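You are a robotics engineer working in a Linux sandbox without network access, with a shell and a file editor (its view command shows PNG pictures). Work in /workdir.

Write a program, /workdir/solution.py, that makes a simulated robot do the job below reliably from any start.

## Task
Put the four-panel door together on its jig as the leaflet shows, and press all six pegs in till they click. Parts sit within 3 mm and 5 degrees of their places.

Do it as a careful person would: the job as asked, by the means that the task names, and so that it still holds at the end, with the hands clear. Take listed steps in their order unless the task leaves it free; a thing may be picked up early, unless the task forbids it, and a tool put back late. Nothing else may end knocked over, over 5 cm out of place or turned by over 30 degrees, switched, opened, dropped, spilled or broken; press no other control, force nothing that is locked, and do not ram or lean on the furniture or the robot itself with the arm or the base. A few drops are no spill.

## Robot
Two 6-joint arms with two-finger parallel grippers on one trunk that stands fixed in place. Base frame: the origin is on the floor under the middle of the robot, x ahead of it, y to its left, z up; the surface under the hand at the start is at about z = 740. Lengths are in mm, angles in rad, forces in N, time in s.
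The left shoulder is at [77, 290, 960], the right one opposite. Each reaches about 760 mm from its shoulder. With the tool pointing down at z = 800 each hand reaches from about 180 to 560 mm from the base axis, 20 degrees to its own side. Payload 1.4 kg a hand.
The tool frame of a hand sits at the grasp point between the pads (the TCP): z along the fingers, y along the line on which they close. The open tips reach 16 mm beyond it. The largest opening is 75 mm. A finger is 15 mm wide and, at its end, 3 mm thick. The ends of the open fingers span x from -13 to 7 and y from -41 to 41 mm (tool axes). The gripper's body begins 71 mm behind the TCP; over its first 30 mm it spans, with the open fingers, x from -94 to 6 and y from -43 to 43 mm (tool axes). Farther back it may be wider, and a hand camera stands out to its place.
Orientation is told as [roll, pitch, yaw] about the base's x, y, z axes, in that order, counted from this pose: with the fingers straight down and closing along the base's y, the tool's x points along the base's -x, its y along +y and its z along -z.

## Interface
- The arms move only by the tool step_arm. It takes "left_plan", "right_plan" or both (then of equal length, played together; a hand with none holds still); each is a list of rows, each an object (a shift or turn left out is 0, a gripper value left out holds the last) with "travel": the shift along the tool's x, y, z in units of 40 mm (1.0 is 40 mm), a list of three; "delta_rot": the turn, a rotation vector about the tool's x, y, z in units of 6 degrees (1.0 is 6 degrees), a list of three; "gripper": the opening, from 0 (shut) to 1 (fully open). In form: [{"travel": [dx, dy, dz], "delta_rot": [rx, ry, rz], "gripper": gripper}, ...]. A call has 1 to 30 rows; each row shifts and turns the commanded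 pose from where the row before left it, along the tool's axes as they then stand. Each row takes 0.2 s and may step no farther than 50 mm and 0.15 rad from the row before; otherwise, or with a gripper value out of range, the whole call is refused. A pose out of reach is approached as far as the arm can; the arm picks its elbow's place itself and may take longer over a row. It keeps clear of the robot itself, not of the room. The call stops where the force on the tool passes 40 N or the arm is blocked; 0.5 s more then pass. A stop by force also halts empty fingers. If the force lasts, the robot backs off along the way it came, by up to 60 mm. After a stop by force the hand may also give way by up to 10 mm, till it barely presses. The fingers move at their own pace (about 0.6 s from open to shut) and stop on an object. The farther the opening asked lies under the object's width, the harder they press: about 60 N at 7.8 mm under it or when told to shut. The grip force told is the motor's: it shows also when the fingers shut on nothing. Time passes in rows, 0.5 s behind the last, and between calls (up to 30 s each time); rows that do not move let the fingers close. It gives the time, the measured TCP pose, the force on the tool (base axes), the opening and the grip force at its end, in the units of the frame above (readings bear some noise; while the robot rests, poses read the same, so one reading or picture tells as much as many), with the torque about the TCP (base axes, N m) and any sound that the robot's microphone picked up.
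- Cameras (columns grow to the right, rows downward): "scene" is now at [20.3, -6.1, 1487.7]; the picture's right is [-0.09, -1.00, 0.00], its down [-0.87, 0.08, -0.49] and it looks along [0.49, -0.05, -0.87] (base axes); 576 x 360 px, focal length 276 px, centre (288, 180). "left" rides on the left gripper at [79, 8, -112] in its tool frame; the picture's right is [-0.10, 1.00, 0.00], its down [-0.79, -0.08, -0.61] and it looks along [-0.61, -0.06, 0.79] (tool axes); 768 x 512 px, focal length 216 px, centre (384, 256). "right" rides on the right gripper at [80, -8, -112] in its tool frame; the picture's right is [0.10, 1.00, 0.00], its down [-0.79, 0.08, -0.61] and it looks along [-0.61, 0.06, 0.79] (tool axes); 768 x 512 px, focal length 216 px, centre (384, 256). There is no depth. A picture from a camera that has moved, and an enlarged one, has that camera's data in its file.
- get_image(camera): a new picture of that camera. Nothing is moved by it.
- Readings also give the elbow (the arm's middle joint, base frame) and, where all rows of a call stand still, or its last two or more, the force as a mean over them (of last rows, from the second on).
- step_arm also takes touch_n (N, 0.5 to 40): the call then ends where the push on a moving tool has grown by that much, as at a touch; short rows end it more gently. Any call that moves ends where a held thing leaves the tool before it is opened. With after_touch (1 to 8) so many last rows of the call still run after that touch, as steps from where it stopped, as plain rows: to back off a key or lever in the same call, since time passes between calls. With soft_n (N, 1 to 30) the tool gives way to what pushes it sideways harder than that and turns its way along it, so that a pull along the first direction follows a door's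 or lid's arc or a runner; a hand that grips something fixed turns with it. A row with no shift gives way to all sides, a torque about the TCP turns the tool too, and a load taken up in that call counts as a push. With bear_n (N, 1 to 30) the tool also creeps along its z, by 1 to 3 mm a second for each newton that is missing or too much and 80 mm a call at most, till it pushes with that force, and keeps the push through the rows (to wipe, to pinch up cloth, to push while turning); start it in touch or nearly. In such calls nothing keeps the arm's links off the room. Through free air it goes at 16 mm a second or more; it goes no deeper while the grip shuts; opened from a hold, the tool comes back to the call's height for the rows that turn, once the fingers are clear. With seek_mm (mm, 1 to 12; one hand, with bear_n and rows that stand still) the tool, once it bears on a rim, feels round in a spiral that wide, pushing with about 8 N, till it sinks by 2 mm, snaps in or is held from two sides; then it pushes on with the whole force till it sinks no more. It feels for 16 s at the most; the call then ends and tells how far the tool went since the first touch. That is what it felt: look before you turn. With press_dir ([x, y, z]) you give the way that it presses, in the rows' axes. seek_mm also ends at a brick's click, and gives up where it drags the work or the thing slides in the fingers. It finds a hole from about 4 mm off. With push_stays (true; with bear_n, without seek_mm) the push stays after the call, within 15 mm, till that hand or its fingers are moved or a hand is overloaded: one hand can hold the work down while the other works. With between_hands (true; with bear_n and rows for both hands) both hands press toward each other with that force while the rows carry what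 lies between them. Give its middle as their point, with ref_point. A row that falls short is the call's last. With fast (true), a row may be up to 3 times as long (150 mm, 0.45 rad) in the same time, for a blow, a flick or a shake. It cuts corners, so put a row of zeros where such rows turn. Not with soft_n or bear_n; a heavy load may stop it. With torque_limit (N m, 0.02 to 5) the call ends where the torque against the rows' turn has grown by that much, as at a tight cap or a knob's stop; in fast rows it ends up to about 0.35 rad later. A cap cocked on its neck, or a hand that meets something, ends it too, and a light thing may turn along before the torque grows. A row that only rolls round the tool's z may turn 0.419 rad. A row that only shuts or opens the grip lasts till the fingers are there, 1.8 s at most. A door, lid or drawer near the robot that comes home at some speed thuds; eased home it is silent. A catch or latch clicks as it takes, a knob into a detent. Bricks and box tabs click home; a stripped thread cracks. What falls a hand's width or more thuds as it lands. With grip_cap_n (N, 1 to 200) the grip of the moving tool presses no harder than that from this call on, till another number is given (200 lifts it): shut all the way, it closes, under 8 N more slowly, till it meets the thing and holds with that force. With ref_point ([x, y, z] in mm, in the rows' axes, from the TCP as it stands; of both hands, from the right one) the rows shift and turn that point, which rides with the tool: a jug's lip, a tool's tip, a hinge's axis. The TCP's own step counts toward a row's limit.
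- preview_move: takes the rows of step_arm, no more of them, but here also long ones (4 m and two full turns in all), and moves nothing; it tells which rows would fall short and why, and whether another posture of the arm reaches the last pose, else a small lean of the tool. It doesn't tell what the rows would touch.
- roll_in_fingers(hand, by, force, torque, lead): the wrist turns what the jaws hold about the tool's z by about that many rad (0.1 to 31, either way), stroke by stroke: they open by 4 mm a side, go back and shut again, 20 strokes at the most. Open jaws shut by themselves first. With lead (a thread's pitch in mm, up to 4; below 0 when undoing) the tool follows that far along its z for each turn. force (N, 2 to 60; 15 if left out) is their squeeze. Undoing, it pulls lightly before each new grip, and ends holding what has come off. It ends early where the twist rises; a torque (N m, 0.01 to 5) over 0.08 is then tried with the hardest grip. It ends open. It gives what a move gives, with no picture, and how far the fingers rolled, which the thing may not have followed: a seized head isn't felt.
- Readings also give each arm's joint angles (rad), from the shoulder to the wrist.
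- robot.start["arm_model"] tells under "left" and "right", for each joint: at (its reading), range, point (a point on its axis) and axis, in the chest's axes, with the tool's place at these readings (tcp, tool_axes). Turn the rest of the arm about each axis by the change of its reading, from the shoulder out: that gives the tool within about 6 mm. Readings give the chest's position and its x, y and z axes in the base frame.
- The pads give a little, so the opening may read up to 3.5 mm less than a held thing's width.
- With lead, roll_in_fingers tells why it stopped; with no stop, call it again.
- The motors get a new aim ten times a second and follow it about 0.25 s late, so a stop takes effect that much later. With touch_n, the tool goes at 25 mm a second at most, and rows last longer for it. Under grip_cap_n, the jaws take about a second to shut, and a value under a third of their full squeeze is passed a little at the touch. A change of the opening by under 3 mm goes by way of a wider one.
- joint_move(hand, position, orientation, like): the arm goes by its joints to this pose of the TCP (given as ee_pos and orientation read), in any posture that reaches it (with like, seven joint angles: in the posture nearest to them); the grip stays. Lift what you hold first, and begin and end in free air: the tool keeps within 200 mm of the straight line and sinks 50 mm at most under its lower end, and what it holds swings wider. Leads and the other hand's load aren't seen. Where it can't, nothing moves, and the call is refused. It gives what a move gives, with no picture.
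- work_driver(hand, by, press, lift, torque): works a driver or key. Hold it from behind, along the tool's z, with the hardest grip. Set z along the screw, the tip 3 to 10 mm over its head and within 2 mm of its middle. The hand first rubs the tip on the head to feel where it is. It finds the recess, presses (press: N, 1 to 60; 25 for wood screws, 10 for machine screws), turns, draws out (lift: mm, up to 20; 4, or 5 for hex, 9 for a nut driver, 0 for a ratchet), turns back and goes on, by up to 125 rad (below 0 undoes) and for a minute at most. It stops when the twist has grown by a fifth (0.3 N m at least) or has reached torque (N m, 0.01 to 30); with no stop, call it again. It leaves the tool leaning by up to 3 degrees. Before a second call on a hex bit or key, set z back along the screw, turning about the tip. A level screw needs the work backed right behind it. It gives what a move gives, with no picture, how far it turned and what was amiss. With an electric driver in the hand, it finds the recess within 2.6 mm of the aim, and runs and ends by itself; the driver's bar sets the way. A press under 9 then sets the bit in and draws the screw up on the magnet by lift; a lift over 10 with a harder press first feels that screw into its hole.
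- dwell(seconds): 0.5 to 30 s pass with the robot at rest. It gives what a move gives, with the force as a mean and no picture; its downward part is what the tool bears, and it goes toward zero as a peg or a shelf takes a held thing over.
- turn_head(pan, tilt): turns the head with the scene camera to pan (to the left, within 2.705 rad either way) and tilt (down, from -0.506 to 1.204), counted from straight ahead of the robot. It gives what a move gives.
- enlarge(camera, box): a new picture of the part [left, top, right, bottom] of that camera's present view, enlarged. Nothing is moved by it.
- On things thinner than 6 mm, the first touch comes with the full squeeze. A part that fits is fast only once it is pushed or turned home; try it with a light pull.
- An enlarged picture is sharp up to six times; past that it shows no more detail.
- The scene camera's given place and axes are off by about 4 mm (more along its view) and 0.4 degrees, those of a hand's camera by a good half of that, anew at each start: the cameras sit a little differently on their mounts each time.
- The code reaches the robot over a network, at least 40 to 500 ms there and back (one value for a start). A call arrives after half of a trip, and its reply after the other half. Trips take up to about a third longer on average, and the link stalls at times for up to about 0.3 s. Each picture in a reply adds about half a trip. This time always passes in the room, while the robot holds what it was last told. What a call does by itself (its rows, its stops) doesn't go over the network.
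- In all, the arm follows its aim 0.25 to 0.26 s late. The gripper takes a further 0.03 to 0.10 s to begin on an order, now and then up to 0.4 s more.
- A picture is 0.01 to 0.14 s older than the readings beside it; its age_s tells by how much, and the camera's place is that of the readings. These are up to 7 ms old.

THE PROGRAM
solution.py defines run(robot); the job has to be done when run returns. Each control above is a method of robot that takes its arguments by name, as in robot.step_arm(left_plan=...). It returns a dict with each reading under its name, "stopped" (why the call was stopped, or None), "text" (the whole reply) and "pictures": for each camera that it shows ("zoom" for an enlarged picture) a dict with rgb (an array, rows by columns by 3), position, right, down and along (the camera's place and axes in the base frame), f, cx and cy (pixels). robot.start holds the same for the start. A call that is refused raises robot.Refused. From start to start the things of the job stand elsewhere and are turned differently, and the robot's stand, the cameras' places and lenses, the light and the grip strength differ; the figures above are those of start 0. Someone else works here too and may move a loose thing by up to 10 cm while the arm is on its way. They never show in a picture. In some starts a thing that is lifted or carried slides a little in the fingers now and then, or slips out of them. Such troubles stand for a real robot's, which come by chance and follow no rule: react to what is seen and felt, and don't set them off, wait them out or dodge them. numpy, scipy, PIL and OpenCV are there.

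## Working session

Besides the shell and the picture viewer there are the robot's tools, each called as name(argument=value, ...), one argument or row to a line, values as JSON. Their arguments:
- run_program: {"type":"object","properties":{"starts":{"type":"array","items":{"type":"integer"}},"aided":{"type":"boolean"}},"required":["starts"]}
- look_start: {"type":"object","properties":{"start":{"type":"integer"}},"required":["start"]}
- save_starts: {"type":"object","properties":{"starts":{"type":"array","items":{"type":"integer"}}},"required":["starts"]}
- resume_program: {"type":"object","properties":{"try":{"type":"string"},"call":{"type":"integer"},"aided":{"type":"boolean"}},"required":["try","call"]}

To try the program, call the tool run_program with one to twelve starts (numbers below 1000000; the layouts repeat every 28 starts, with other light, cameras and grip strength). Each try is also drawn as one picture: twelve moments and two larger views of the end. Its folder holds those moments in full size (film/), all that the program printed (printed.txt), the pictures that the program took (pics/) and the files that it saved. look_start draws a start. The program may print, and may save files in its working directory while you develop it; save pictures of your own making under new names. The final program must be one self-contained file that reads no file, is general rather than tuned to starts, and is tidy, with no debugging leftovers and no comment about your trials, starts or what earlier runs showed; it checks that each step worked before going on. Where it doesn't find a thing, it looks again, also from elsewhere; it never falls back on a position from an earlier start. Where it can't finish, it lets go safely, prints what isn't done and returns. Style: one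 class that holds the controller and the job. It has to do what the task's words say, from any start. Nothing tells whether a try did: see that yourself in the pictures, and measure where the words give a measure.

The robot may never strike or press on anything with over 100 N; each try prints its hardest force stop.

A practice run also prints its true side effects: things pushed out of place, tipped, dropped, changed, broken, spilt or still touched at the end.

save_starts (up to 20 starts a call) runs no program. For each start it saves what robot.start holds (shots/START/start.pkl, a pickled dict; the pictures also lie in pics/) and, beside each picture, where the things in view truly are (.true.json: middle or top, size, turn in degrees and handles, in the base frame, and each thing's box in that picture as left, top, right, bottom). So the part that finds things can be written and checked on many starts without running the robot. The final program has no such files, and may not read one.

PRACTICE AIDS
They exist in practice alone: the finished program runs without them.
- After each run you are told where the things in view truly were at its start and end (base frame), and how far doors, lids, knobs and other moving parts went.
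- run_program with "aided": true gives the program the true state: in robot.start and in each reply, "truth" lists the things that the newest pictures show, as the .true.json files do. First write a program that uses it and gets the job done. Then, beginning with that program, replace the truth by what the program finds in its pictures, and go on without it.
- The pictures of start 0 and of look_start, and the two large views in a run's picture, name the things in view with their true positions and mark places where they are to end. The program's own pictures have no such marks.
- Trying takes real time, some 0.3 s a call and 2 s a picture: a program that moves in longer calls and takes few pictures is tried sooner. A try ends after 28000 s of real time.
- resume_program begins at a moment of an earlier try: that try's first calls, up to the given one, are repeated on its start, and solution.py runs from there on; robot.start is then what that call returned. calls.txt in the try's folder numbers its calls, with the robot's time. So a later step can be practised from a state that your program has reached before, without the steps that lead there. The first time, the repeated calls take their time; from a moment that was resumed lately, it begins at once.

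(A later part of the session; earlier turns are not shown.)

```bash
cd /workdir && cat src/20_vision.py src/30_kin.py
```

```text
    # ---------------------------------------------------------------- fitting pictures

    @staticmethod
    def camera_pose(picture):
        T = np.eye(4)
        T[:3, :3] = Rotation.from_matrix(
            np.stack([picture[k] for k in ("right", "down", "along")], 1)).as_matrix()
        T[:3, 3] = picture["position"]
        return T

    @staticmethod
    def project(picture, camera, points):
        p = (np.asarray(points, float) - camera[:3, 3]) @ camera[:3, :3]
        return p[..., :2] / np.maximum(p[..., 2:], 1) * picture["f"] + (picture["cx"], picture["cy"])

    @staticmethod
    def rays(picture, camera, pixels):
        d = (np.asarray(pixels, float) - (picture["cx"], picture["cy"])) / picture["f"]
        return np.concatenate([d, np.ones_like(d[..., :1])], -1) @ camera[:3, :3].T

    @staticmethod
    def sample(image, pixels):
        """Image values at pixel positions of any array shape."""
        at = (np.asarray(pixels) - .5).astype(np.float32).reshape(-1, 2)
        grid = np.resize(at, (len(at) // 1024 + 1, 1024, 2))
        out = cv2.remap(image, grid, None, cv2.INTER_LINEAR, borderMode=cv2.BORDER_REPLICATE)
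        return out.reshape(-1, *image.shape[2:])[:len(at)].reshape(*np.shape(pixels)[:-1], *image.shape[2:])

    @staticmethod
    def chroma(rgb):
        log = np.log(np.maximum(rgb, 0) + 2)
        return np.stack([log[..., 0] - log[..., 1], log[..., 2] - log[..., 1], log[..., 1]], -1)

    @staticmethod
    def mismatch(colour, material):
        """Squared distance of a chroma from a material's."""
        return (((colour[..., :2] - COLOUR[material, :2]) / SPREAD[material]) ** 2).sum(-1)

    def colour_cast(self, rgb):
        """Channel gains that bring the table, the largest greenish area, to its own colour."""
        colour = self.chroma(cv2.blur(rgb, (5, 5)).astype(np.float32))[::3, ::3].reshape(-1, 3)
        colour = colour[(colour[:, 2] > 4.0) & (colour[:, 2] < 5.45)]
        green = colour[(colour[:, 0] + .6 * colour[:, 1] < -.09) & (colour[:, 0] < .06)]
        a, b = np.median(green[:, :2], 0) - COLOUR[TABLE, :2] if len(green) > 100 else (0, 0)
        return np.exp([-a, 0, -b]).astype(np.float32)

    @staticmethod
    def cast(origin, directions, things):
        """Depth, material, face normal and owner of what each ray meets first."""
        with np.errstate(divide="ignore", invalid="ignore"):
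            depth = np.where(directions[:, 2] < 0, (TABLE_Z - origin[2]) / directions[:, 2], 1e5)
            material, owner = np.full(len(depth), TABLE), np.full(len(depth), -1)
            normal = np.tile([0., 0, 1], (len(depth), 1))
            along = unit(directions)
            for index, thing in enumerate(things):
                form = SHAPES[thing.kind]
                corners = apply(thing.pose, form.corners) - origin
                middle = corners.mean(0)
                size = ((corners - middle) ** 2).sum(1).max()
                near = np.flatnonzero(middle @ middle - (along @ middle) ** 2 < size)
                for plane, stuff in zip(form.planes @ inv(thing.pose), form.materials):
                    rate = directions[near] @ plane[:, :3].T
                    t = -(plane[:, :3] @ origin + plane[:, 3]) / rate
                    entries = np.where(rate < 0, t, -np.inf)
                    enter, leave = entries.max(1), np.where(rate >= 0, t, np.inf).min(1)
                    hit = (enter < leave) & (enter > 0) & (enter < depth[near])
                    at = near[hit]
                    depth[at], material[at], owner[at] = enter[hit], stuff, index
                    normal[at] = unit(plane[entries[hit].argmax(1), :3])
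        return depth, material, normal, owner

    @staticmethod
    def peg_outline(peg, eye):
        """Points and directions along both sides of a peg and round its ends."""
        axis, rows = peg.pose[:3, 2], []
        sides = [(h, a) for h in np.arange(4, PEG_LENGTH - 3, 1.3) for a in (0, np.pi)]
        ends = [(h, sign * a) for h, sign in ((PEG_ROUND, -1), (PEG_LENGTH - PEG_ROUND, 1)) for a in np.linspace(.5, 2.64, 11)]
        for height, angle in sides + ends:
            view = unit(peg.pose[:3, 3] + axis * height - eye)
            side = unit(np.cross(axis, view))
            out = side * np.cos(angle) + np.cross(view, side) * np.sin(angle)
            rim = unit(out - axis * (out @ axis)) * (PEG_RADIUS - PEG_ROUND) + out * PEG_ROUND
            rows.append(np.r_[peg.pose[:3, 3] + axis * height + rim, np.cross(view, out)])
        return np.array(rows)

    def expected_edges(self, picture, camera, things, tracked):
        """The edge points of the tracked things that should show, and what lies on either side."""
        eye, rows = camera[:3, 3], []
        for index, thing in enumerate(things):
            if not any(thing is t for t in tracked):
                continue
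            form, R = SHAPES[thing.kind], thing.pose[:3, :3]
            if thing.kind == "peg":
                outline = self.peg_outline(thing, eye)
                rows.append(np.c_[outline, np.tile([index, PEG], (len(outline), 1))])
                continue
            view = apply(inv(thing.pose), eye) - form.edges[:, :3]
            facing = ((view * form.edges[:, 6:9]).sum(1) > 0) | ((view * form.edges[:, 9:]).sum(1) > 0)
            for part, inner in ((form.edges[facing], -1), (form.rims, HOLE)):
                rows.append(np.c_[apply(thing.pose, part[:, :3]), part[:, 3:6] @ R.T,
                                  np.tile([index, inner], (len(part), 1))])
        rows = np.vstack(rows)
        pixel = self.project(picture, camera, rows[:, :3])
        depth = (rows[:, :3] - eye) @ camera[:3, 2]
        size = np.array(picture["rgb"].shape[1::-1])
        keep = (depth > 30) & (pixel > 5).all(1) & (pixel < size - 5).all(1)
        rows, pixel, depth = rows[keep], pixel[keep], depth[keep]
        point, owner, inner = rows[:, :3], rows[:, 6].astype(int), rows[:, 7].astype(int)
        along = self.project(picture, camera, point + .1 * rows[:, 3:6]) - pixel
        across = unit(along)[:, ::-1] * (1, -1)
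        step = (.5 * picture["f"] / depth)[:, None] * across
        hits = [self.cast(eye, self.rays(picture, camera, pixel + s * step), things) for s in (-1, 1)]
        (d0, m0, n0, o0), (d1, m1, n1, o1) = hits
        own0, own1 = (o0 == owner) & (abs(d0 - depth) < 4), (o1 == owner) & (abs(d1 - depth) < 4)
        shows = (own0 | own1) & (np.minimum(d0, d1) > depth - 3)
        shows = np.where(inner == PEG, np.minimum(d0, d1) > depth - 4.5, shows)
        m0, m1 = np.where(inner == PEG, PEG, m0), np.where(inner == HOLE, HOLE, m1)
        m0, m1 = np.where(inner == HOLE, WOOD, m0), np.where((inner == HOLE) & ~own0, WOOD, m1)
        slope = n1[:, 2] - n0[:, 2]
        keep = shows & (m0 != GRIPPER) & (m1 != GRIPPER) & ((m0 != m1) | (abs(slope) > .5))
        keep &= (np.linalg.norm(along, axis=1) * depth / picture["f"] > .03) & (np.maximum(d0, d1) < 3e3)
        keep &= (m0 != m1) | (m0 == WOOD) | (m0 == ORANGE) | (m0 == RACK)
        step_up = COLOUR[m1, 2] - COLOUR[m0, 2] + .45 * slope
        return SimpleNamespace(point=point[keep], pixel=pixel[keep], across=across[keep], owner=owner[keep],
                               before=m0[keep], after=m1[keep], step=step_up[keep])

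    def match_edges(self, picture, edges, reach):
        """Offset of each expected edge along its normal, and the trust in it."""
        pitch = max(1.0, reach / 10)
        image = cv2.GaussianBlur(picture["image"], (0, 0), .7 * pitch)
        offsets = np.arange(-round(reach / pitch) - 4, round(reach / pitch) + 5) * pitch
        line = edges.pixel[:, None] + offsets[None, :, None] * edges.across[:, None]
        aside = edges.across[:, None, ::-1] * (1, -1) * 1.3 * pitch
        profile = sum(self.sample(image, line + k * aside) for k in (-1, 0, 1)) / 3
        opponent = profile @ np.array([[.33, 2.5, 0], [.34, -2.5, -1.5], [.33, 0, 1.5]], np.float32)
        slope = np.linalg.norm(opponent[:, 4:-2] - opponent[:, 2:-4], axis=-1)
        left, peak, right = slope[:, :-2], slope[:, 1:-1], slope[:, 2:]
        before = self.chroma(profile[:, :-8] + profile[:, 1:-7] + profile[:, 2:-6])
        after = self.chroma(profile[:, 6:-2] + profile[:, 7:-1] + profile[:, 8:])
        crease = (edges.before == edges.after)[:, None]
        rise = after[..., 2] - before[..., 2]
        cost = self.mismatch(before, edges.before[:, None]) + self.mismatch(after, edges.after[:, None])
        shade = ((rise - edges.step[:, None]) / .35) ** 2
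        cost += 20 * (crease & (rise * np.sign(edges.step[:, None]) < .07))
        contrast = peak / (profile[:, 4:-4].mean(-1) + 15)
        score = 2 * np.log(contrast + 1e-3) - (cost + shade) / 2 - 1.5 * (offsets[4:-4] / reach) ** 2
        score[(peak < left) | (peak < right)] = -1e3
        best = np.arange(len(score)), score.argmax(1)
        bend = np.minimum(left[best] + right[best] - 2 * peak[best], -1e-3)
        offset = offsets[4:-4][best[1]] + pitch * np.clip((left[best] - right[best]) / (2 * bend), -.5, .5)
        trust = np.clip(contrast[best] / .15 - .25, 0, 1) * np.clip((16 - cost[best] - np.minimum(shade[best], 4)) / 8, 0, 1)
        return offset, trust * (score[best] > -100) * np.where(crease[:, 0], .5, 1)

    def likeness(self, picture, blur):
        """One map for each material: how much each pixel looks like it."""
        colour = self.chroma(cv2.GaussianBlur(picture["image"], (0, 0), 1.0))
        maps = np.stack([np.exp(-self.mismatch(colour, m) / 2 - ((colour[..., 2] - 4.9 - COLOUR[m, 2]) / .45) ** 2 / 2)
                         / SPREAD[m].prod() for m in range(len(COLOUR))], -1)
        maps[..., HOLE] = 0
        maps[..., WOOD] += maps[..., FENCE]
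        maps[..., FENCE] = 0
        maps /= maps.sum(-1, keepdims=True) + .5
        maps[..., FENCE] = maps[..., WOOD]
        return cv2.GaussianBlur(maps.astype(np.float32), (0, 0), blur)

    def aim_roughly(self, picture, camera, things, tracked, pivot, span):
        """Turn the camera about the pivot, up to span rad, till the outlines fall into place."""
        edges = self.expected_edges(picture, camera, things, tracked)
        pick = np.flatnonzero((edges.before != edges.after) & (edges.after != HOLE))
        if len(pick) < 20:
            return camera
        pick = pick[::len(pick) // 300 + 1]
        point, across = edges.point[pick], edges.across[pick]
        for width, blur in ((span, 2.5), (span / 4, 1.5)):
            maps = self.likeness(picture, blur)
            height, length = maps.shape[:2]
            steps = np.linspace(-width, width, 15)
            turns = np.array(list(itertools.product(steps, steps, steps[1::2])))
            local = np.einsum("kji,nj->kni", Rotation.from_rotvec(turns).as_matrix(), point - pivot) + pivot
            pixel, score = self.project(picture, camera, local), 0
            for side, own, other in ((-1, edges.before, edges.after), (1, edges.after, edges.before)):
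                at = np.clip(pixel + side * 1.6 * blur * across, 0, (length - 1, height - 1)).astype(int)
                score += (maps[at[..., 1], at[..., 0], own[pick]] - maps[at[..., 1], at[..., 0], other[pick]]).mean(1)
            best = turns[np.argmax(score - .03 * ((turns / span) ** 2).sum(1))]
            camera = pose(pivot, best) @ pose(-pivot) @ camera
        return camera

    def fit(self, pictures, camera, doubt, things, tracked, reaches=(12, 6, 3, 2)):
        """Refine the camera and the tracked things; each gets the share of its edges that was found.

        doubt is a square root of the camera's covariance (mm and rad, base axes). A thing's own doubt
        is in its own axes, or None where it is known. Things that ride on the hand follow the camera.
        """
        free = [t for t in tracked if t.doubt is not None]
        scale = block_diag(doubt, *[t.doubt for t in free])
        total, H = np.zeros(len(scale)), np.eye(len(scale))
        for reach in reaches:
            found = []
            for picture in pictures:
                edges = self.expected_edges(picture, camera, things, tracked)
                if len(edges.point):
                    span = reach * max(1, picture.get("zoom", 1) ** .7)
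                    offset, edges.trust = self.match_edges(picture, edges, span)
                    edges.target = (edges.pixel * edges.across).sum(1) + offset
                    edges.local = np.array([apply(inv(t.pose), edges.point) for t in things])[
                        edges.owner, np.arange(len(offset))]
                    edges.picture, edges.noise = picture, span / reach * .5
                    found.append(edges)
            if not found:
                break
            for tight in (.7, .5, .35, .3):
                H, g = np.eye(len(scale)), -total
                for edges in found:
                    J, edges.error = self.edge_errors(edges, camera, things, free)
                    weight = edges.trust / (1 + (edges.error / (2 * edges.noise * reach * tight)) ** 2) ** 2
                    J = J @ scale
                    H += J.T @ (J * weight[:, None]) / (2 * edges.noise) ** 2
                    g -= J.T @ (weight * edges.error) / (2 * edges.noise) ** 2
                step = np.linalg.solve(H, g)
                total, change = total + step, scale @ step
                shift = moved(camera, change[:6]) @ inv(camera)
                camera = shift @ camera
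                for k, thing in enumerate(free, 1):
                    thing.pose = thing.pose @ pose(change[6 * k:6 * k + 3], change[6 * k + 3:6 * k + 6])
                for thing in things:
                    if thing.rides:
                        thing.pose = shift @ thing.pose
        spread = np.sqrt(np.diag(scale @ np.linalg.solve(H, scale.T)))
        for k, thing in enumerate(free, 1):
            thing.spread = spread[6 * k:6 * k + 6]
        for index, thing in enumerate(things):
            good = [((abs(e.error) < 2.5 * e.noise) & (e.trust > .2))[(e.owner == index) & (e.before != e.after)]
                    for e in found]
            thing.shown, thing.found = sum(len(k) for k in good), sum(int(k.sum()) for k in good)
        return SimpleNamespace(camera=camera, spread=spread[:6], edges=found)

    def edge_errors(self, edges, camera, things, free):
        """Distances of the model's edge points from the picture's edges, and their derivatives."""
        poses = np.array([t.pose for t in things])[edges.owner]
        arm = np.einsum("nij,nj->ni", poses[:, :3, :3], edges.local) + poses[:, :3, 3] - camera[:3, 3]
        p = arm @ camera[:3, :3]
        lateral = (edges.across * p[:, :2]).sum(1) / p[:, 2]
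        picture = edges.picture
        error = lateral * picture["f"] + edges.across @ (picture["cx"], picture["cy"]) - edges.target
        pull = (np.c_[edges.across, -lateral] * picture["f"] / p[:, 2:]) @ camera[:3, :3].T
        J = np.zeros((len(arm), 6 + 6 * len(free)))
        still = ~np.array([t.rides for t in things])[edges.owner]
        J[:, :6] = -np.c_[pull, np.cross(arm, pull)] * still[:, None]
        for k, thing in enumerate(free, 1):
            own = edges.owner == next(i for i, t in enumerate(things) if t is thing)
            push = pull[own] @ thing.pose[:3, :3]
            J[own, 6 * k:6 * k + 6] = np.c_[push, np.cross(edges.local[own], push)]
        return J, error

    # ---------------------------------------------------------------- arm geometry

    @staticmethod
    def forward(arm, q):
        """TCP pose at joint angles q."""
        s = arm.side
        steps = (pose(arm.base, (0, 0, s * q[0])), pose((SHOULDER, 0, 0), (0, q[1], 0)),
                 pose((0, 0, UPPER_ARM), (0, q[2] - KINK, 0)), pose((0, 0, FOREARM), (0, q[3] + KINK, 0)),
                 pose((0, 0, WRIST_LINK), (s * (q[4] - np.pi / 2), 0, 0)), pose(turn=(0, 0, s * q[5])), pose(TOOL))
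        return np.linalg.multi_dot(steps)

    def jacobian(self, arm, q):
        here = self.forward(arm, q)
        return np.array([twist(here, self.forward(arm, q + d)) for d in np.eye(6) * 1e-4]).T * 1e4

    @staticmethod
    def joints(arm, T, offset=0):
        """Joint angles for TCP poses, and how far (rad) they stay from the arm's limits."""
        s = arm.side
        wrist = T[..., :3, 3] - T[..., :3, :3] @ TOOL - arm.base
        azimuth = np.arctan2(wrist[..., 1], wrist[..., 0])
        c, n = np.cos(azimuth)[..., None], np.sin(azimuth)[..., None]
        ahead, aside, above = c * T[..., 0, :3] + n * T[..., 1, :3], c * T[..., 1, :3] - n * T[..., 0, :3], T[..., 2, :3]
        lean = np.arctan2(ahead[..., 2], above[..., 2]) % (2 * np.pi)
        across = np.cos(lean)[..., None] * ahead - np.sin(lean)[..., None] * above
        out = np.hypot(wrist[..., 0], wrist[..., 1]) - SHOULDER - WRIST_LINK * np.sin(lean)
        up = wrist[..., 2] - WRIST_LINK * np.cos(lean)
        span = np.hypot(out, up)
        bend = np.arccos(np.clip((span ** 2 - UPPER_ARM ** 2 - FOREARM ** 2) / (2 * UPPER_ARM * FOREARM), -1, 1))
        lift = np.arctan2(out, up) - np.arctan2(FOREARM * np.sin(bend), UPPER_ARM + FOREARM * np.cos(bend))
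        q = np.stack([s * azimuth, lift, bend + KINK, lean - lift - bend - KINK,
                      np.arccos(np.clip(s * aside[..., 2], -1, 1)), s * np.arctan2(-across[..., 1], across[..., 0])], -1)
        room = np.minimum(q - offset - arm.limits[:, 0], arm.limits[:, 1] - q + offset).min(-1)
        balls = np.einsum("...ij,mj->...mi", T[..., :3, :3], BALLS[:, :3]) + T[..., None, :3, 3]
        balls[..., 1] = abs(balls[..., 1])
        stand = (np.linalg.norm(np.maximum(balls - STAND, 0), axis=-1) - BALLS[:, 3]).min(-1) - 6
        return q, np.minimum(room, np.minimum(UPPER_ARM + FOREARM - span, stand) / 150)
```

```bash
cd /workdir && cat src/40_motion.py src/50_look.py src/60_plan.py
```

```text
    def error_basis(self, arm, read, travelled):
        """How the offsets of the tool, the joints and the base show at the TCP."""
        q = self.joints(arm, read)[0]
        J, R = self.jacobian(arm, q), read[:3, :3]
        basis = np.c_[block_diag(1.5 * R, .01 * R), JOINT_OFFSET * J, .015 * J[:, 1:4] * np.sin(np.cumsum(q[1:4])),
                      .002 * J * np.clip(arm.slack + (q - arm.q) / BACKLASH, -1, 1), np.diag([8, 8, 1.5, .003, .006, .006])]
        return SimpleNamespace(q=q, basis=basis, local=.003 * J, travelled=travelled)

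    def hand_error(self, arm, read):
        """Mean and covariance of the twist from a read pose to the true one, learnt from the looks."""
        looks = arm.looks[-30:]
        ahead = np.linalg.norm(twist(arm.read, read) * LEVER)
        points = looks + [self.error_basis(arm, read, arm.travelled + ahead)]
        basis, local = np.vstack([p.basis for p in points]), np.vstack([p.local for p in points])
        q, way = np.array([p.q for p in points]), np.array([p.travelled for p in points])
        alike = np.exp(-((q[:, None] - q) ** 2).sum(-1) / (2 * .5 ** 2))
        recent = np.exp(-abs(way[:, None] - way) / 200)
        K = basis @ basis.T + local @ local.T * np.kron(alike, np.ones((6, 6)))
        K += np.kron(recent + .003 * np.eye(len(points)), np.diag([1, 1, .7, .004, .004, .004]) ** 2)
        if not looks:
            return np.zeros(6), K
        gain = np.linalg.solve(K[:-6, :-6], K[:-6, -6:]).T
        return gain @ np.concatenate([p.error for p in looks]), K[-6:, -6:] - gain @ K[:-6, -6:]

    def tool(self, arm):
        """Where the TCP truly is."""
        return moved(arm.read, self.hand_error(arm, arm.read)[0])

    def aim(self, arm, goal):
        """The pose to be read when the TCP is truly at the goal."""
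        read = goal
        for _ in range(3):
            read = moved(goal, -self.hand_error(arm, read)[0])
        return read

    # ---------------------------------------------------------------- moving

    def play(self, arm, poses, grip=None, **options):
        """Send commanded poses, a row each, rounded as the robot rounds them. Returns the reply of the last call."""
        rows, last = [], arm.command
        for T in poses:
            start, change = last, twist(last, T)
            count = int(max(np.linalg.norm(change[:3]) / 48, np.linalg.norm(change[3:]) / .145)) + 1
            for k in range(1, count + 1):
                step = twist(np.eye(4), inv(last) @ moved(start, change * k / count))
                shift, degrees = np.round(step[:3], 1), np.round(np.degrees(step[3:]), 2)
                rows.append({"travel": (shift / 40).tolist(), "delta_rot": (degrees / 6).tolist()})
                last = last @ pose(shift, np.radians(degrees))
        if grip is not None:
            rows[0]["gripper"] = float(np.clip(grip / 75, 0, 1))
        for k in range(0, len(rows), 30):
            reply = self.note(self.robot.step_arm(**{arm.name + "_plan": rows[k:k + 30]}, **options))
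            if reply["stopped"]:
                arm.command = arm.read.copy()
                if arm.held and "left the tool" in reply["stopped"]:
                    self.lose(arm)
                return reply
        arm.command = last
        return reply

    def forget(self, part):
        """Give up what is known of a thing, so that the next survey searches for it."""
        self.things = self.without(part)
        if part.kind in GRASPS:
            self.lost.append(part)

    def lose(self, arm):
        """Take note that a thing is no longer between the fingers."""
        part, arm.held = arm.held, None
        part.pose = self.tool(arm) @ arm.grasp
        self.trace("lost", part)
        self.forget(part)
        raise Setback("the %s slipped out of the %s hand" % (part.kind, arm.name))

    @staticmethod
    def burden(q):
        """How much the joints' lag is scaled in a posture: the shoulder's grows as the arm reaches out."""
        return np.array([1, max(np.sin(np.cumsum(q[1:4]) - (0, KINK, 0)) @ (.88, .5, .13), .5), 1, 1, 1, 1])

    def follow(self, arm, path, free=True, **options):
        """Lead the joints along a path, ahead of their friction. In free air their lag is learnt."""
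        rest, poses, joint = arm.q, [], np.arange(6)
        for q in path:
            turns = abs(q - rest) > LEAST_TURN
            arm.way, rest = np.where(turns, q > rest, arm.way), np.where(turns, q, rest)
            poses.append(self.forward(arm, q + arm.lag[arm.way, joint] * self.burden(q)))
        far, arm.parked = abs(rest - arm.q) > .01, False
        reply = self.play(arm, poses, **options)
        miss = np.linalg.norm(twist(arm.read, self.forward(arm, path[-1])) * LEVER)
        if reply["stopped"] or miss > (45 if free else 75):
            raise Setback("the %s arm was held up" % arm.name)
        self.trace("follow", arm, path, free, far)
        if free and miss < 20:
            arm.lag[arm.way, joint] += .4 * far * (path[-1] - arm.q) / self.burden(arm.q)
            arm.lag = np.clip(arm.lag, LAG - .018, LAG + .018)
        return reply

    def line(self, arm, start, end, stride):
        """Joint angles along the straight line between two read poses, easing in at the end."""
        change = twist(start, end)
        length = np.linalg.norm(change * LEVER * (1, 1, 1, 2, 2, 2))
        shares = np.linspace(0, 1, int(length / stride) + 2)[1:]
        if length * shares[0] > 8:
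            shares = np.insert(shares, -1, 1 - 3 / length)
        return [self.joints(arm, moved(start, change * share))[0] for share in shares]

    def glide(self, arm, *goals, stride=20, **options):
        """Move in straight lines through true poses."""
        stops = [arm.read] + [self.aim(arm, goal) for goal in goals]
        return self.follow(arm, [q for a, b in zip(stops, stops[1:]) for q in self.line(arm, a, b, stride)], **options)

    def settle(self, arm, goal, within=1.0, tries=4):
        """Nudge the TCP till it rests at a true pose. Returns how far off it stays."""
        target = self.aim(arm, goal)
        for _ in range(tries):
            if not within < np.linalg.norm(twist(arm.read, target) * LEVER) < 10:
                break
            self.play(arm, [moved(arm.command, twist(arm.read, target))])
        return np.linalg.norm(twist(arm.read, target) * LEVER)

    def bearing(self, arm, goal, force, point):
        """The pose to aim for so that the springy joints, held back at the goal, bear on a point with this force."""
        J = self.jacobian(arm, arm.q)
        return moved(goal, J @ (J.T @ np.r_[force, np.cross(point - goal[:3, 3], force)] / STIFFNESS))

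    def press(self, arm, force):
        """Bear straight down with this force, by the joints' own springiness."""
        q = arm.q - force * self.jacobian(arm, arm.q)[2] / STIFFNESS
        return self.play(arm, [self.forward(arm, q + .7 * arm.lag[(q > arm.q).astype(int), np.arange(6)])] * 2)

    def cruising(self, arm, T):
        """The pose lifted till the hand and what it holds pass over everything on the table."""
        load = np.zeros((1, 3))
        if arm.held:
            load = apply(T @ inv(arm.read) @ self.tool(arm) @ arm.grasp, SHAPES[arm.held.kind].corners) - T[:3, 3]
        hangs = (np.maximum(np.hypot(load[:, 0], load[:, 1]) - 100, 0) / 10 - load[:, 2]).max()
        return self.raised(arm, T, CRUISE_Z + max(hangs - 25, 0))

    def raised(self, arm, T, z):
        """The pose lifted to a height, drawn toward the arm's base where it would be out of reach."""
        T = moved(T, [0, 0, max(z - T[2, 3], 0)])
        inward = unit((arm.base - T[:3, 3]) * (1, 1, 0))
        options = [moved(T, inward * d) for d in range(0, 90, 6)]
        return max(options, key=lambda option: min(self.joints(arm, option)[1], .06))

    def above(self, arm, goal, height):
        """A true pose within reach, so much higher than the goal."""
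        read = self.aim(arm, goal)
        return moved(goal, self.raised(arm, read, read[2, 3] + height)[:3, 3] - read[:3, 3])

    def travel(self, arm, goal, grip=None):
        """Go to a true pose over everything that lies on the table."""
        target = self.aim(arm, goal)
        up, over = self.cruising(arm, arm.read), self.cruising(arm, target)
        a, b = self.joints(arm, up)[0], self.joints(arm, over)[0]
        count = int(max(abs(b - a) / (.07, .08, .1, .1, .1, .13))) + 1
        swing = [self.forward(arm, a + (b - a) * k / count) for k in range(1, count + 1)]
        path = (self.line(arm, arm.read, up, 25) + [self.joints(arm, self.cruising(arm, T))[0] for T in swing]
                + self.line(arm, over, target, 20))
        return self.follow(arm, path, grip=grip)

    def set_grip(self, arm, width, **options):
        return self.play(arm, [arm.command], grip=width, **options)

    def park(self, arm):
        """Move a hand out of the head's view. What it holds stays low over the table."""
        low = moved(grasp_pose(300, -arm.side * 500, arm.side * .1, .8), (0, 0, CRUISE_Z - 20))
        self.travel(arm, low if arm.held else pose((190, -arm.side * 520, 1000)) @ DOWN)
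        arm.parked = True

    # ---------------------------------------------------------------- looking

    def picture(self, name, whole=None, camera=None, around=None, zoom=1):
        """A new picture, or an enlarged one of the part of a whole picture around a point."""
        if whole is None:
            picture = dict(self.robot.get_image(camera=name)["pictures"][name])
        else:
            size = np.array(whole["rgb"].shape[1::-1])
            corner = np.clip(self.project(whole, camera, around) - size / zoom / 2, 0, size - size / zoom)
            reply = self.robot.enlarge(camera=name, box=np.r_[corner, corner + size / zoom].tolist())
            picture = dict(reply["pictures"]["zoom"], zoom=zoom)
        picture["image"] = picture["rgb"].astype(np.float32) * self.gains[name]
        return picture

    def eye_from_fingertips(self, arm):
        """Where the hand's camera sits on the tool, by how it sees the open fingertips; None if unclear."""
        picture = self.picture(arm.name, self.robot.start["pictures"][arm.name], arm.mount, (6, 0, 10), 4)
        ys, zs = np.arange(-11, 11, .15), np.arange(2, 30, .15)
        A, b = np.zeros((3, 3)), np.zeros(3)
        for side in (-1, 1):
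            tip = np.array([6.2, side * (arm.width / 2 + 1.65), 15.3])
            grid = np.stack(np.broadcast_arrays(tip[0], tip[1] + ys[None], zs[:, None]), -1)
            patch = self.sample(picture["image"], self.project(picture, arm.mount, grid))
            patch = cv2.GaussianBlur(patch, (0, 0), 1.5).mean(-1)
            ground, finger = np.median(patch[-20:]), np.percentile(patch[:20], 8)
            labels = cv2.connectedComponents((patch < (ground + finger) / 2).astype(np.uint8))[1]
            if finger > .8 * ground or not labels[0].any():
                return None
            rows, columns = np.nonzero(labels == np.bincount(labels[0][labels[0] > 0]).argmax())
            end = rows > rows.max() - 12
            if not 120 < end.sum() < 360 or rows.max() > len(zs) - 20:
                return None
            ray = unit((tip[0], tip[1] + ys[columns[end]].mean(), zs[np.sort(rows)[-8]]) - arm.mount[:3, 3])
            A += np.eye(3) - np.outer(ray, ray)
            b += tip - ray * (ray @ tip)
        eye = np.linalg.solve(A, b)
        return eye if np.linalg.norm(eye - arm.mount[:3, 3]) < 10 else None

    def calibrate(self, arm):
        """Place the hand's camera, from two views of the fingertips that agree."""
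        eyes = []
        for k in range(8):
            self.travel(arm, pose((200 + 30 * (k % 2), -arm.side * (300 + 25 * k), 980)) @ DOWN, grip=75)
            eye = self.eye_from_fingertips(arm)
            if eye is not None:
                alike = [other for other in eyes if np.linalg.norm(other - eye) < .8]
                eyes.append(eye)
                if alike:
                    eyes = [eye, alike[0]]
                    break
        self.trace("eyes", k, np.array(eyes).reshape(-1, 3) - arm.mount[:3, 3])
        if eyes:
            arm.mount[:3, 3] = np.median(eyes, 0)
        self.park(arm)

    @staticmethod
    def hand(arm, tool, rides=True):
        """The fingers and the gripper's body, which hide part of every view."""
        jaw = pose((0, arm.width / 2, 0))
        return [thing("finger", tool @ jaw, rides=rides), thing("palm", tool, rides=rides),
                thing("finger", tool @ np.diag([1.0, -1, 1, 1]) @ jaw, rides=rides)]

    @staticmethod
    def doubt_of(t):
        """How a thing that is looked for may have moved."""
        if t.kind == "peg":
            return ASKEW if t.fallen else PINCHED if t.rides else STANDS
        return HELD if t.rides else LEANS if t.fallen else SWINGS if t.kind == "rail" and t.placed else TOUCHED

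    def look(self, arm, targets=(), around=None, zoom=3, learn=True):
        """Locate the hand, what it holds and the things near it. Returns the TCP's pose, or None."""
        error, covariance = self.hand_error(arm, arm.read)
        tool = moved(arm.read, error)
        lever = np.eye(6)
        lever[:3, 3:] = np.cross(tool[:3, :3] @ arm.mount[:3, 3], np.eye(3))
        doubt = lever @ np.linalg.cholesky(covariance + np.diag([1, 1, 1, .004, .004, .004]) ** 2)
        if arm.held:
            arm.held.pose = tool @ arm.grasp
        pictures = [self.picture(arm.name)]
        if around is not None:
            pictures.append(self.picture(arm.name, pictures[0], tool @ arm.mount, around, zoom))
        near = [t for t in self.things if np.linalg.norm(t.pose[:2, 3] - tool[:2, 3]) < (420 if t.doubt is None else 300)]
        before = [(t.pose, t.doubt) for t in near]
        rough = np.sqrt(covariance.diagonal()[3:].max())
        for span in (0, .05) if rough < .015 else (.14 if rough > .03 else .05,):
            camera = tool @ arm.mount
            for t, (T, own) in zip(near, before):
                sought = any(t is k for k in targets) or t.rides and t.kind != "peg"
                t.pose, t.doubt = T, self.doubt_of(t) if sought else None if t.rides else own
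            scene = near + self.hand(arm, tool)
            if span:
                camera = self.aim_roughly(pictures[0], camera, scene, [t for t in near if not t.rides], tool[:3, 3], span)
                for t in scene:
                    t.pose = camera @ inv(tool @ arm.mount) @ t.pose if t.rides else t.pose
            result = self.fit(pictures, camera, doubt * (2 if span else 1), scene, near,
                              (12, 8, 5, 3, 2) if span else (12, 6, 3, 2) if targets else (7, 4, 2))
            sure = [t for t in near if t.found > .38 * t.shown and not t.rides]
            worked = sum(t.found for t in sure) > max(40, .35 * sum(t.shown for t in near if not t.rides))
            if worked and all(self.seen(t) or t.shown < 20 for t in targets):
                break
        self.trace("look", arm, pictures, result, near, worked, twist(tool, result.camera @ inv(arm.mount)))
        for t, (T, own) in zip(near, before):
            wanted = t.rides or any(t is k for k in targets)
            wanted |= not t.placed and np.linalg.norm(T[:2, 3] - tool[:2, 3]) < 170
            t.pose, t.doubt = t.pose if worked and wanted and self.seen(t) else T, own
        if not worked:
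            return None
        tool = result.camera @ inv(arm.mount)
        if arm.held:
            arm.grasp = inv(tool) @ arm.held.pose if self.seen(arm.held) else arm.grasp
            arm.held.pose = tool @ arm.grasp
        if learn:
            arm.looks.append(self.error_basis(arm, arm.read, arm.travelled))
            arm.looks[-1].error = twist(arm.read, tool)
        return tool

    @staticmethod
    def seen(t):
        """Whether the last fit found a thing where it was looked for."""
        return t.found >= 10 and t.found > .5 * t.shown

    # ---------------------------------------------------------------- planning

    def room(self, arm, poses):
        """How far the joints stay from their limits at true TCP poses."""
        return self.joints(arm, poses, self.joints(arm, self.tool(arm))[0] - arm.q)[1]

    def gaps(self, points, ignore=None):
        """Distance of points from the things on the table. Clutter is taken to rise from its rim."""
        gap = self.sample(self.clutter, (points - TABLE_MAP[0, 0])[..., 1::-1] / CELL + .5)
        gap = np.minimum(np.maximum(gap, .8 * gap + .6 * (points[..., 2] - TABLE_Z - 20)), 30)
        low = points[..., 2] < TABLE_Z + 70
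        for t in self.things:
            kind = "room for a peg" if t.kind == "peg" else t.kind
            reach = SHAPES[kind].radius + 30
            near = low & (abs(points[..., 1] - t.pose[1, 3]) < reach) & (abs(points[..., 0] - t.pose[0, 3]) < reach)
            if t is not ignore and not t.rides and near.any():
                gap[near] = np.minimum(gap[near], self.distance(kind, apply(inv(t.pose), points[near])))
        return gap

    def clearance(self, poses, opening, ignore=None, off_table=True, held=np.zeros((0, 3))):
        """The least room round the hand and points of what it holds. All but its body may be let near the table."""
        if not len(poses):
            return np.zeros(0)
        jaw = FINGER + (0, opening / 2, 0)
        points = np.tensordot(poses[:, :3, :3], np.vstack([held, jaw, jaw * (1, -1, 1), BODY]), (2, 1)).swapaxes(1, 2)
        points = points + poses[:, None, :3, 3]
        height = points[..., 2] - TABLE_Z
        height[:, :-len(BODY)] += 0 if off_table else 20
        gap = np.minimum(self.gaps(points, ignore), height)
        gap[:, -len(BODY):] -= 8
        return gap.min(1)

    def grasp_costs(self, part, places, spare=SPARE_OPENING, fine=False):
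        """For each arm and grasp, the cost of holding the part at all these places; inf where it can't.

        Fine work is dearer near the ends of an arm's reach.
        """
        ways = GRASPS[part.kind]
        poses = np.array(places)[:, None] @ ways.poses
        room = np.array([self.room(arm, poses).min(0) for arm in self.arms.values()])
        gap, reached = np.zeros(len(ways.cost)), room.max(0) > .05
        if reached.any():
            gap[reached] = np.min([self.clearance(T[reached], ways.width + spare, part) for T in poses], 0)
        cost = ways.cost + .15 / np.clip(room, .01, .3) + 4 / np.clip(gap, 1, 6) + 50 * fine * np.maximum(.2 - room, 0)
        return np.where((room > .05) & (gap > 2.5), cost, np.inf)

    @staticmethod
    def turns_for(part, y):
        """The turns, 0 or half round, in which a part may go into its place."""
        if part.kind == "stile":
            return [0]
        if part.kind == "rail":
            return [turn for turn, side in ((0, 1), (np.pi, -1)) if part.groove == -side * np.sign(y)]
        return [0, np.pi]

    def slot_costs(self, part, slots):
        """The cost of each arm and grasp for sliding a part in, by its place and its turn."""
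        start, end = SLIDES[part.kind]
        unfit = np.where(GRASPS[part.kind].rakes, np.inf, 0)
        return {(slot, turn): unfit + self.grasp_costs(
                    part, self.jig.pose @ flats((start, end, end), slot[2] + np.array([0, -4, 4]), BOARD, turn), 6, True)
                for slot in slots for turn in self.turns_for(part, slot[2])}

    def free_spots(self, part):
        """Poses on the open table, before the robot, where a part can be passed on or gripped anew."""
        size = SHAPES[part.kind].corners[:, :2].max(0) + 10
        outline = np.array([(x, y, 9, 1) for x, y in itertools.product(*(np.linspace(-s, s, int(s / 8) + 2) for s in size))])
        x, y, yaw = np.meshgrid(range(260, 581, 40), range(-560, 561, 40), np.arange(12) * np.pi / 6)
        spots = flats(x, y, TABLE_Z, yaw).reshape(-1, 4, 4)
        points = (spots @ outline.T).swapaxes(1, 2)[..., :3]
        aside = self.distance("room to work", apply(inv(self.jig.pose), points)).min(1) > 0
        return spots[aside & (self.gaps(points, part).min(1) > 12) & (points[..., 0].min(1) > 215)]

    def route(self, part, there):
        """The cheapest way of a part to a place, given the costs there, or to a spot where it is put down first."""
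        arms, ways = list(self.arms.values()), GRASPS[part.kind].poses
        here = self.grasp_costs(part, [part.pose])
        routes = [(here + cost, None, slot, turn) for (slot, turn), cost in there.items()]
        if there and np.isfinite(here.min()) and min(r[0].min() for r in routes) > 7:
            onward = np.min(list(there.values()), 0)
            spots = self.free_spots(part)
            reach = np.array([self.room(arm, spots[:, None] @ ways) for arm in arms]).swapaxes(0, 1)
            reach = np.where(reach > .05, .15 / np.clip(reach, .01, .3), np.inf)
            rough = (here + reach).min((1, 2)) + (onward + reach).min((1, 2))
            for spot in spots[np.argsort(rough + np.hypot(spots[:, 0, 3] - 350, spots[:, 1, 3]) / 400)[:20]]:
                cost = self.grasp_costs(part, [spot])
                routes.append((here + cost + (cost + onward).min() + 2, spot, None, 0))
        cost, spot, slot, turn = min(routes, key=lambda r: r[0].min(), default=(here + np.inf, None, None, 0))
        arm, way = np.unravel_index(cost.argmin(), cost.shape)
        return SimpleNamespace(part=part, cost=cost.min(), arm=arms[arm], grasp=ways[way], spot=spot, slot=slot, turn=turn)
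```

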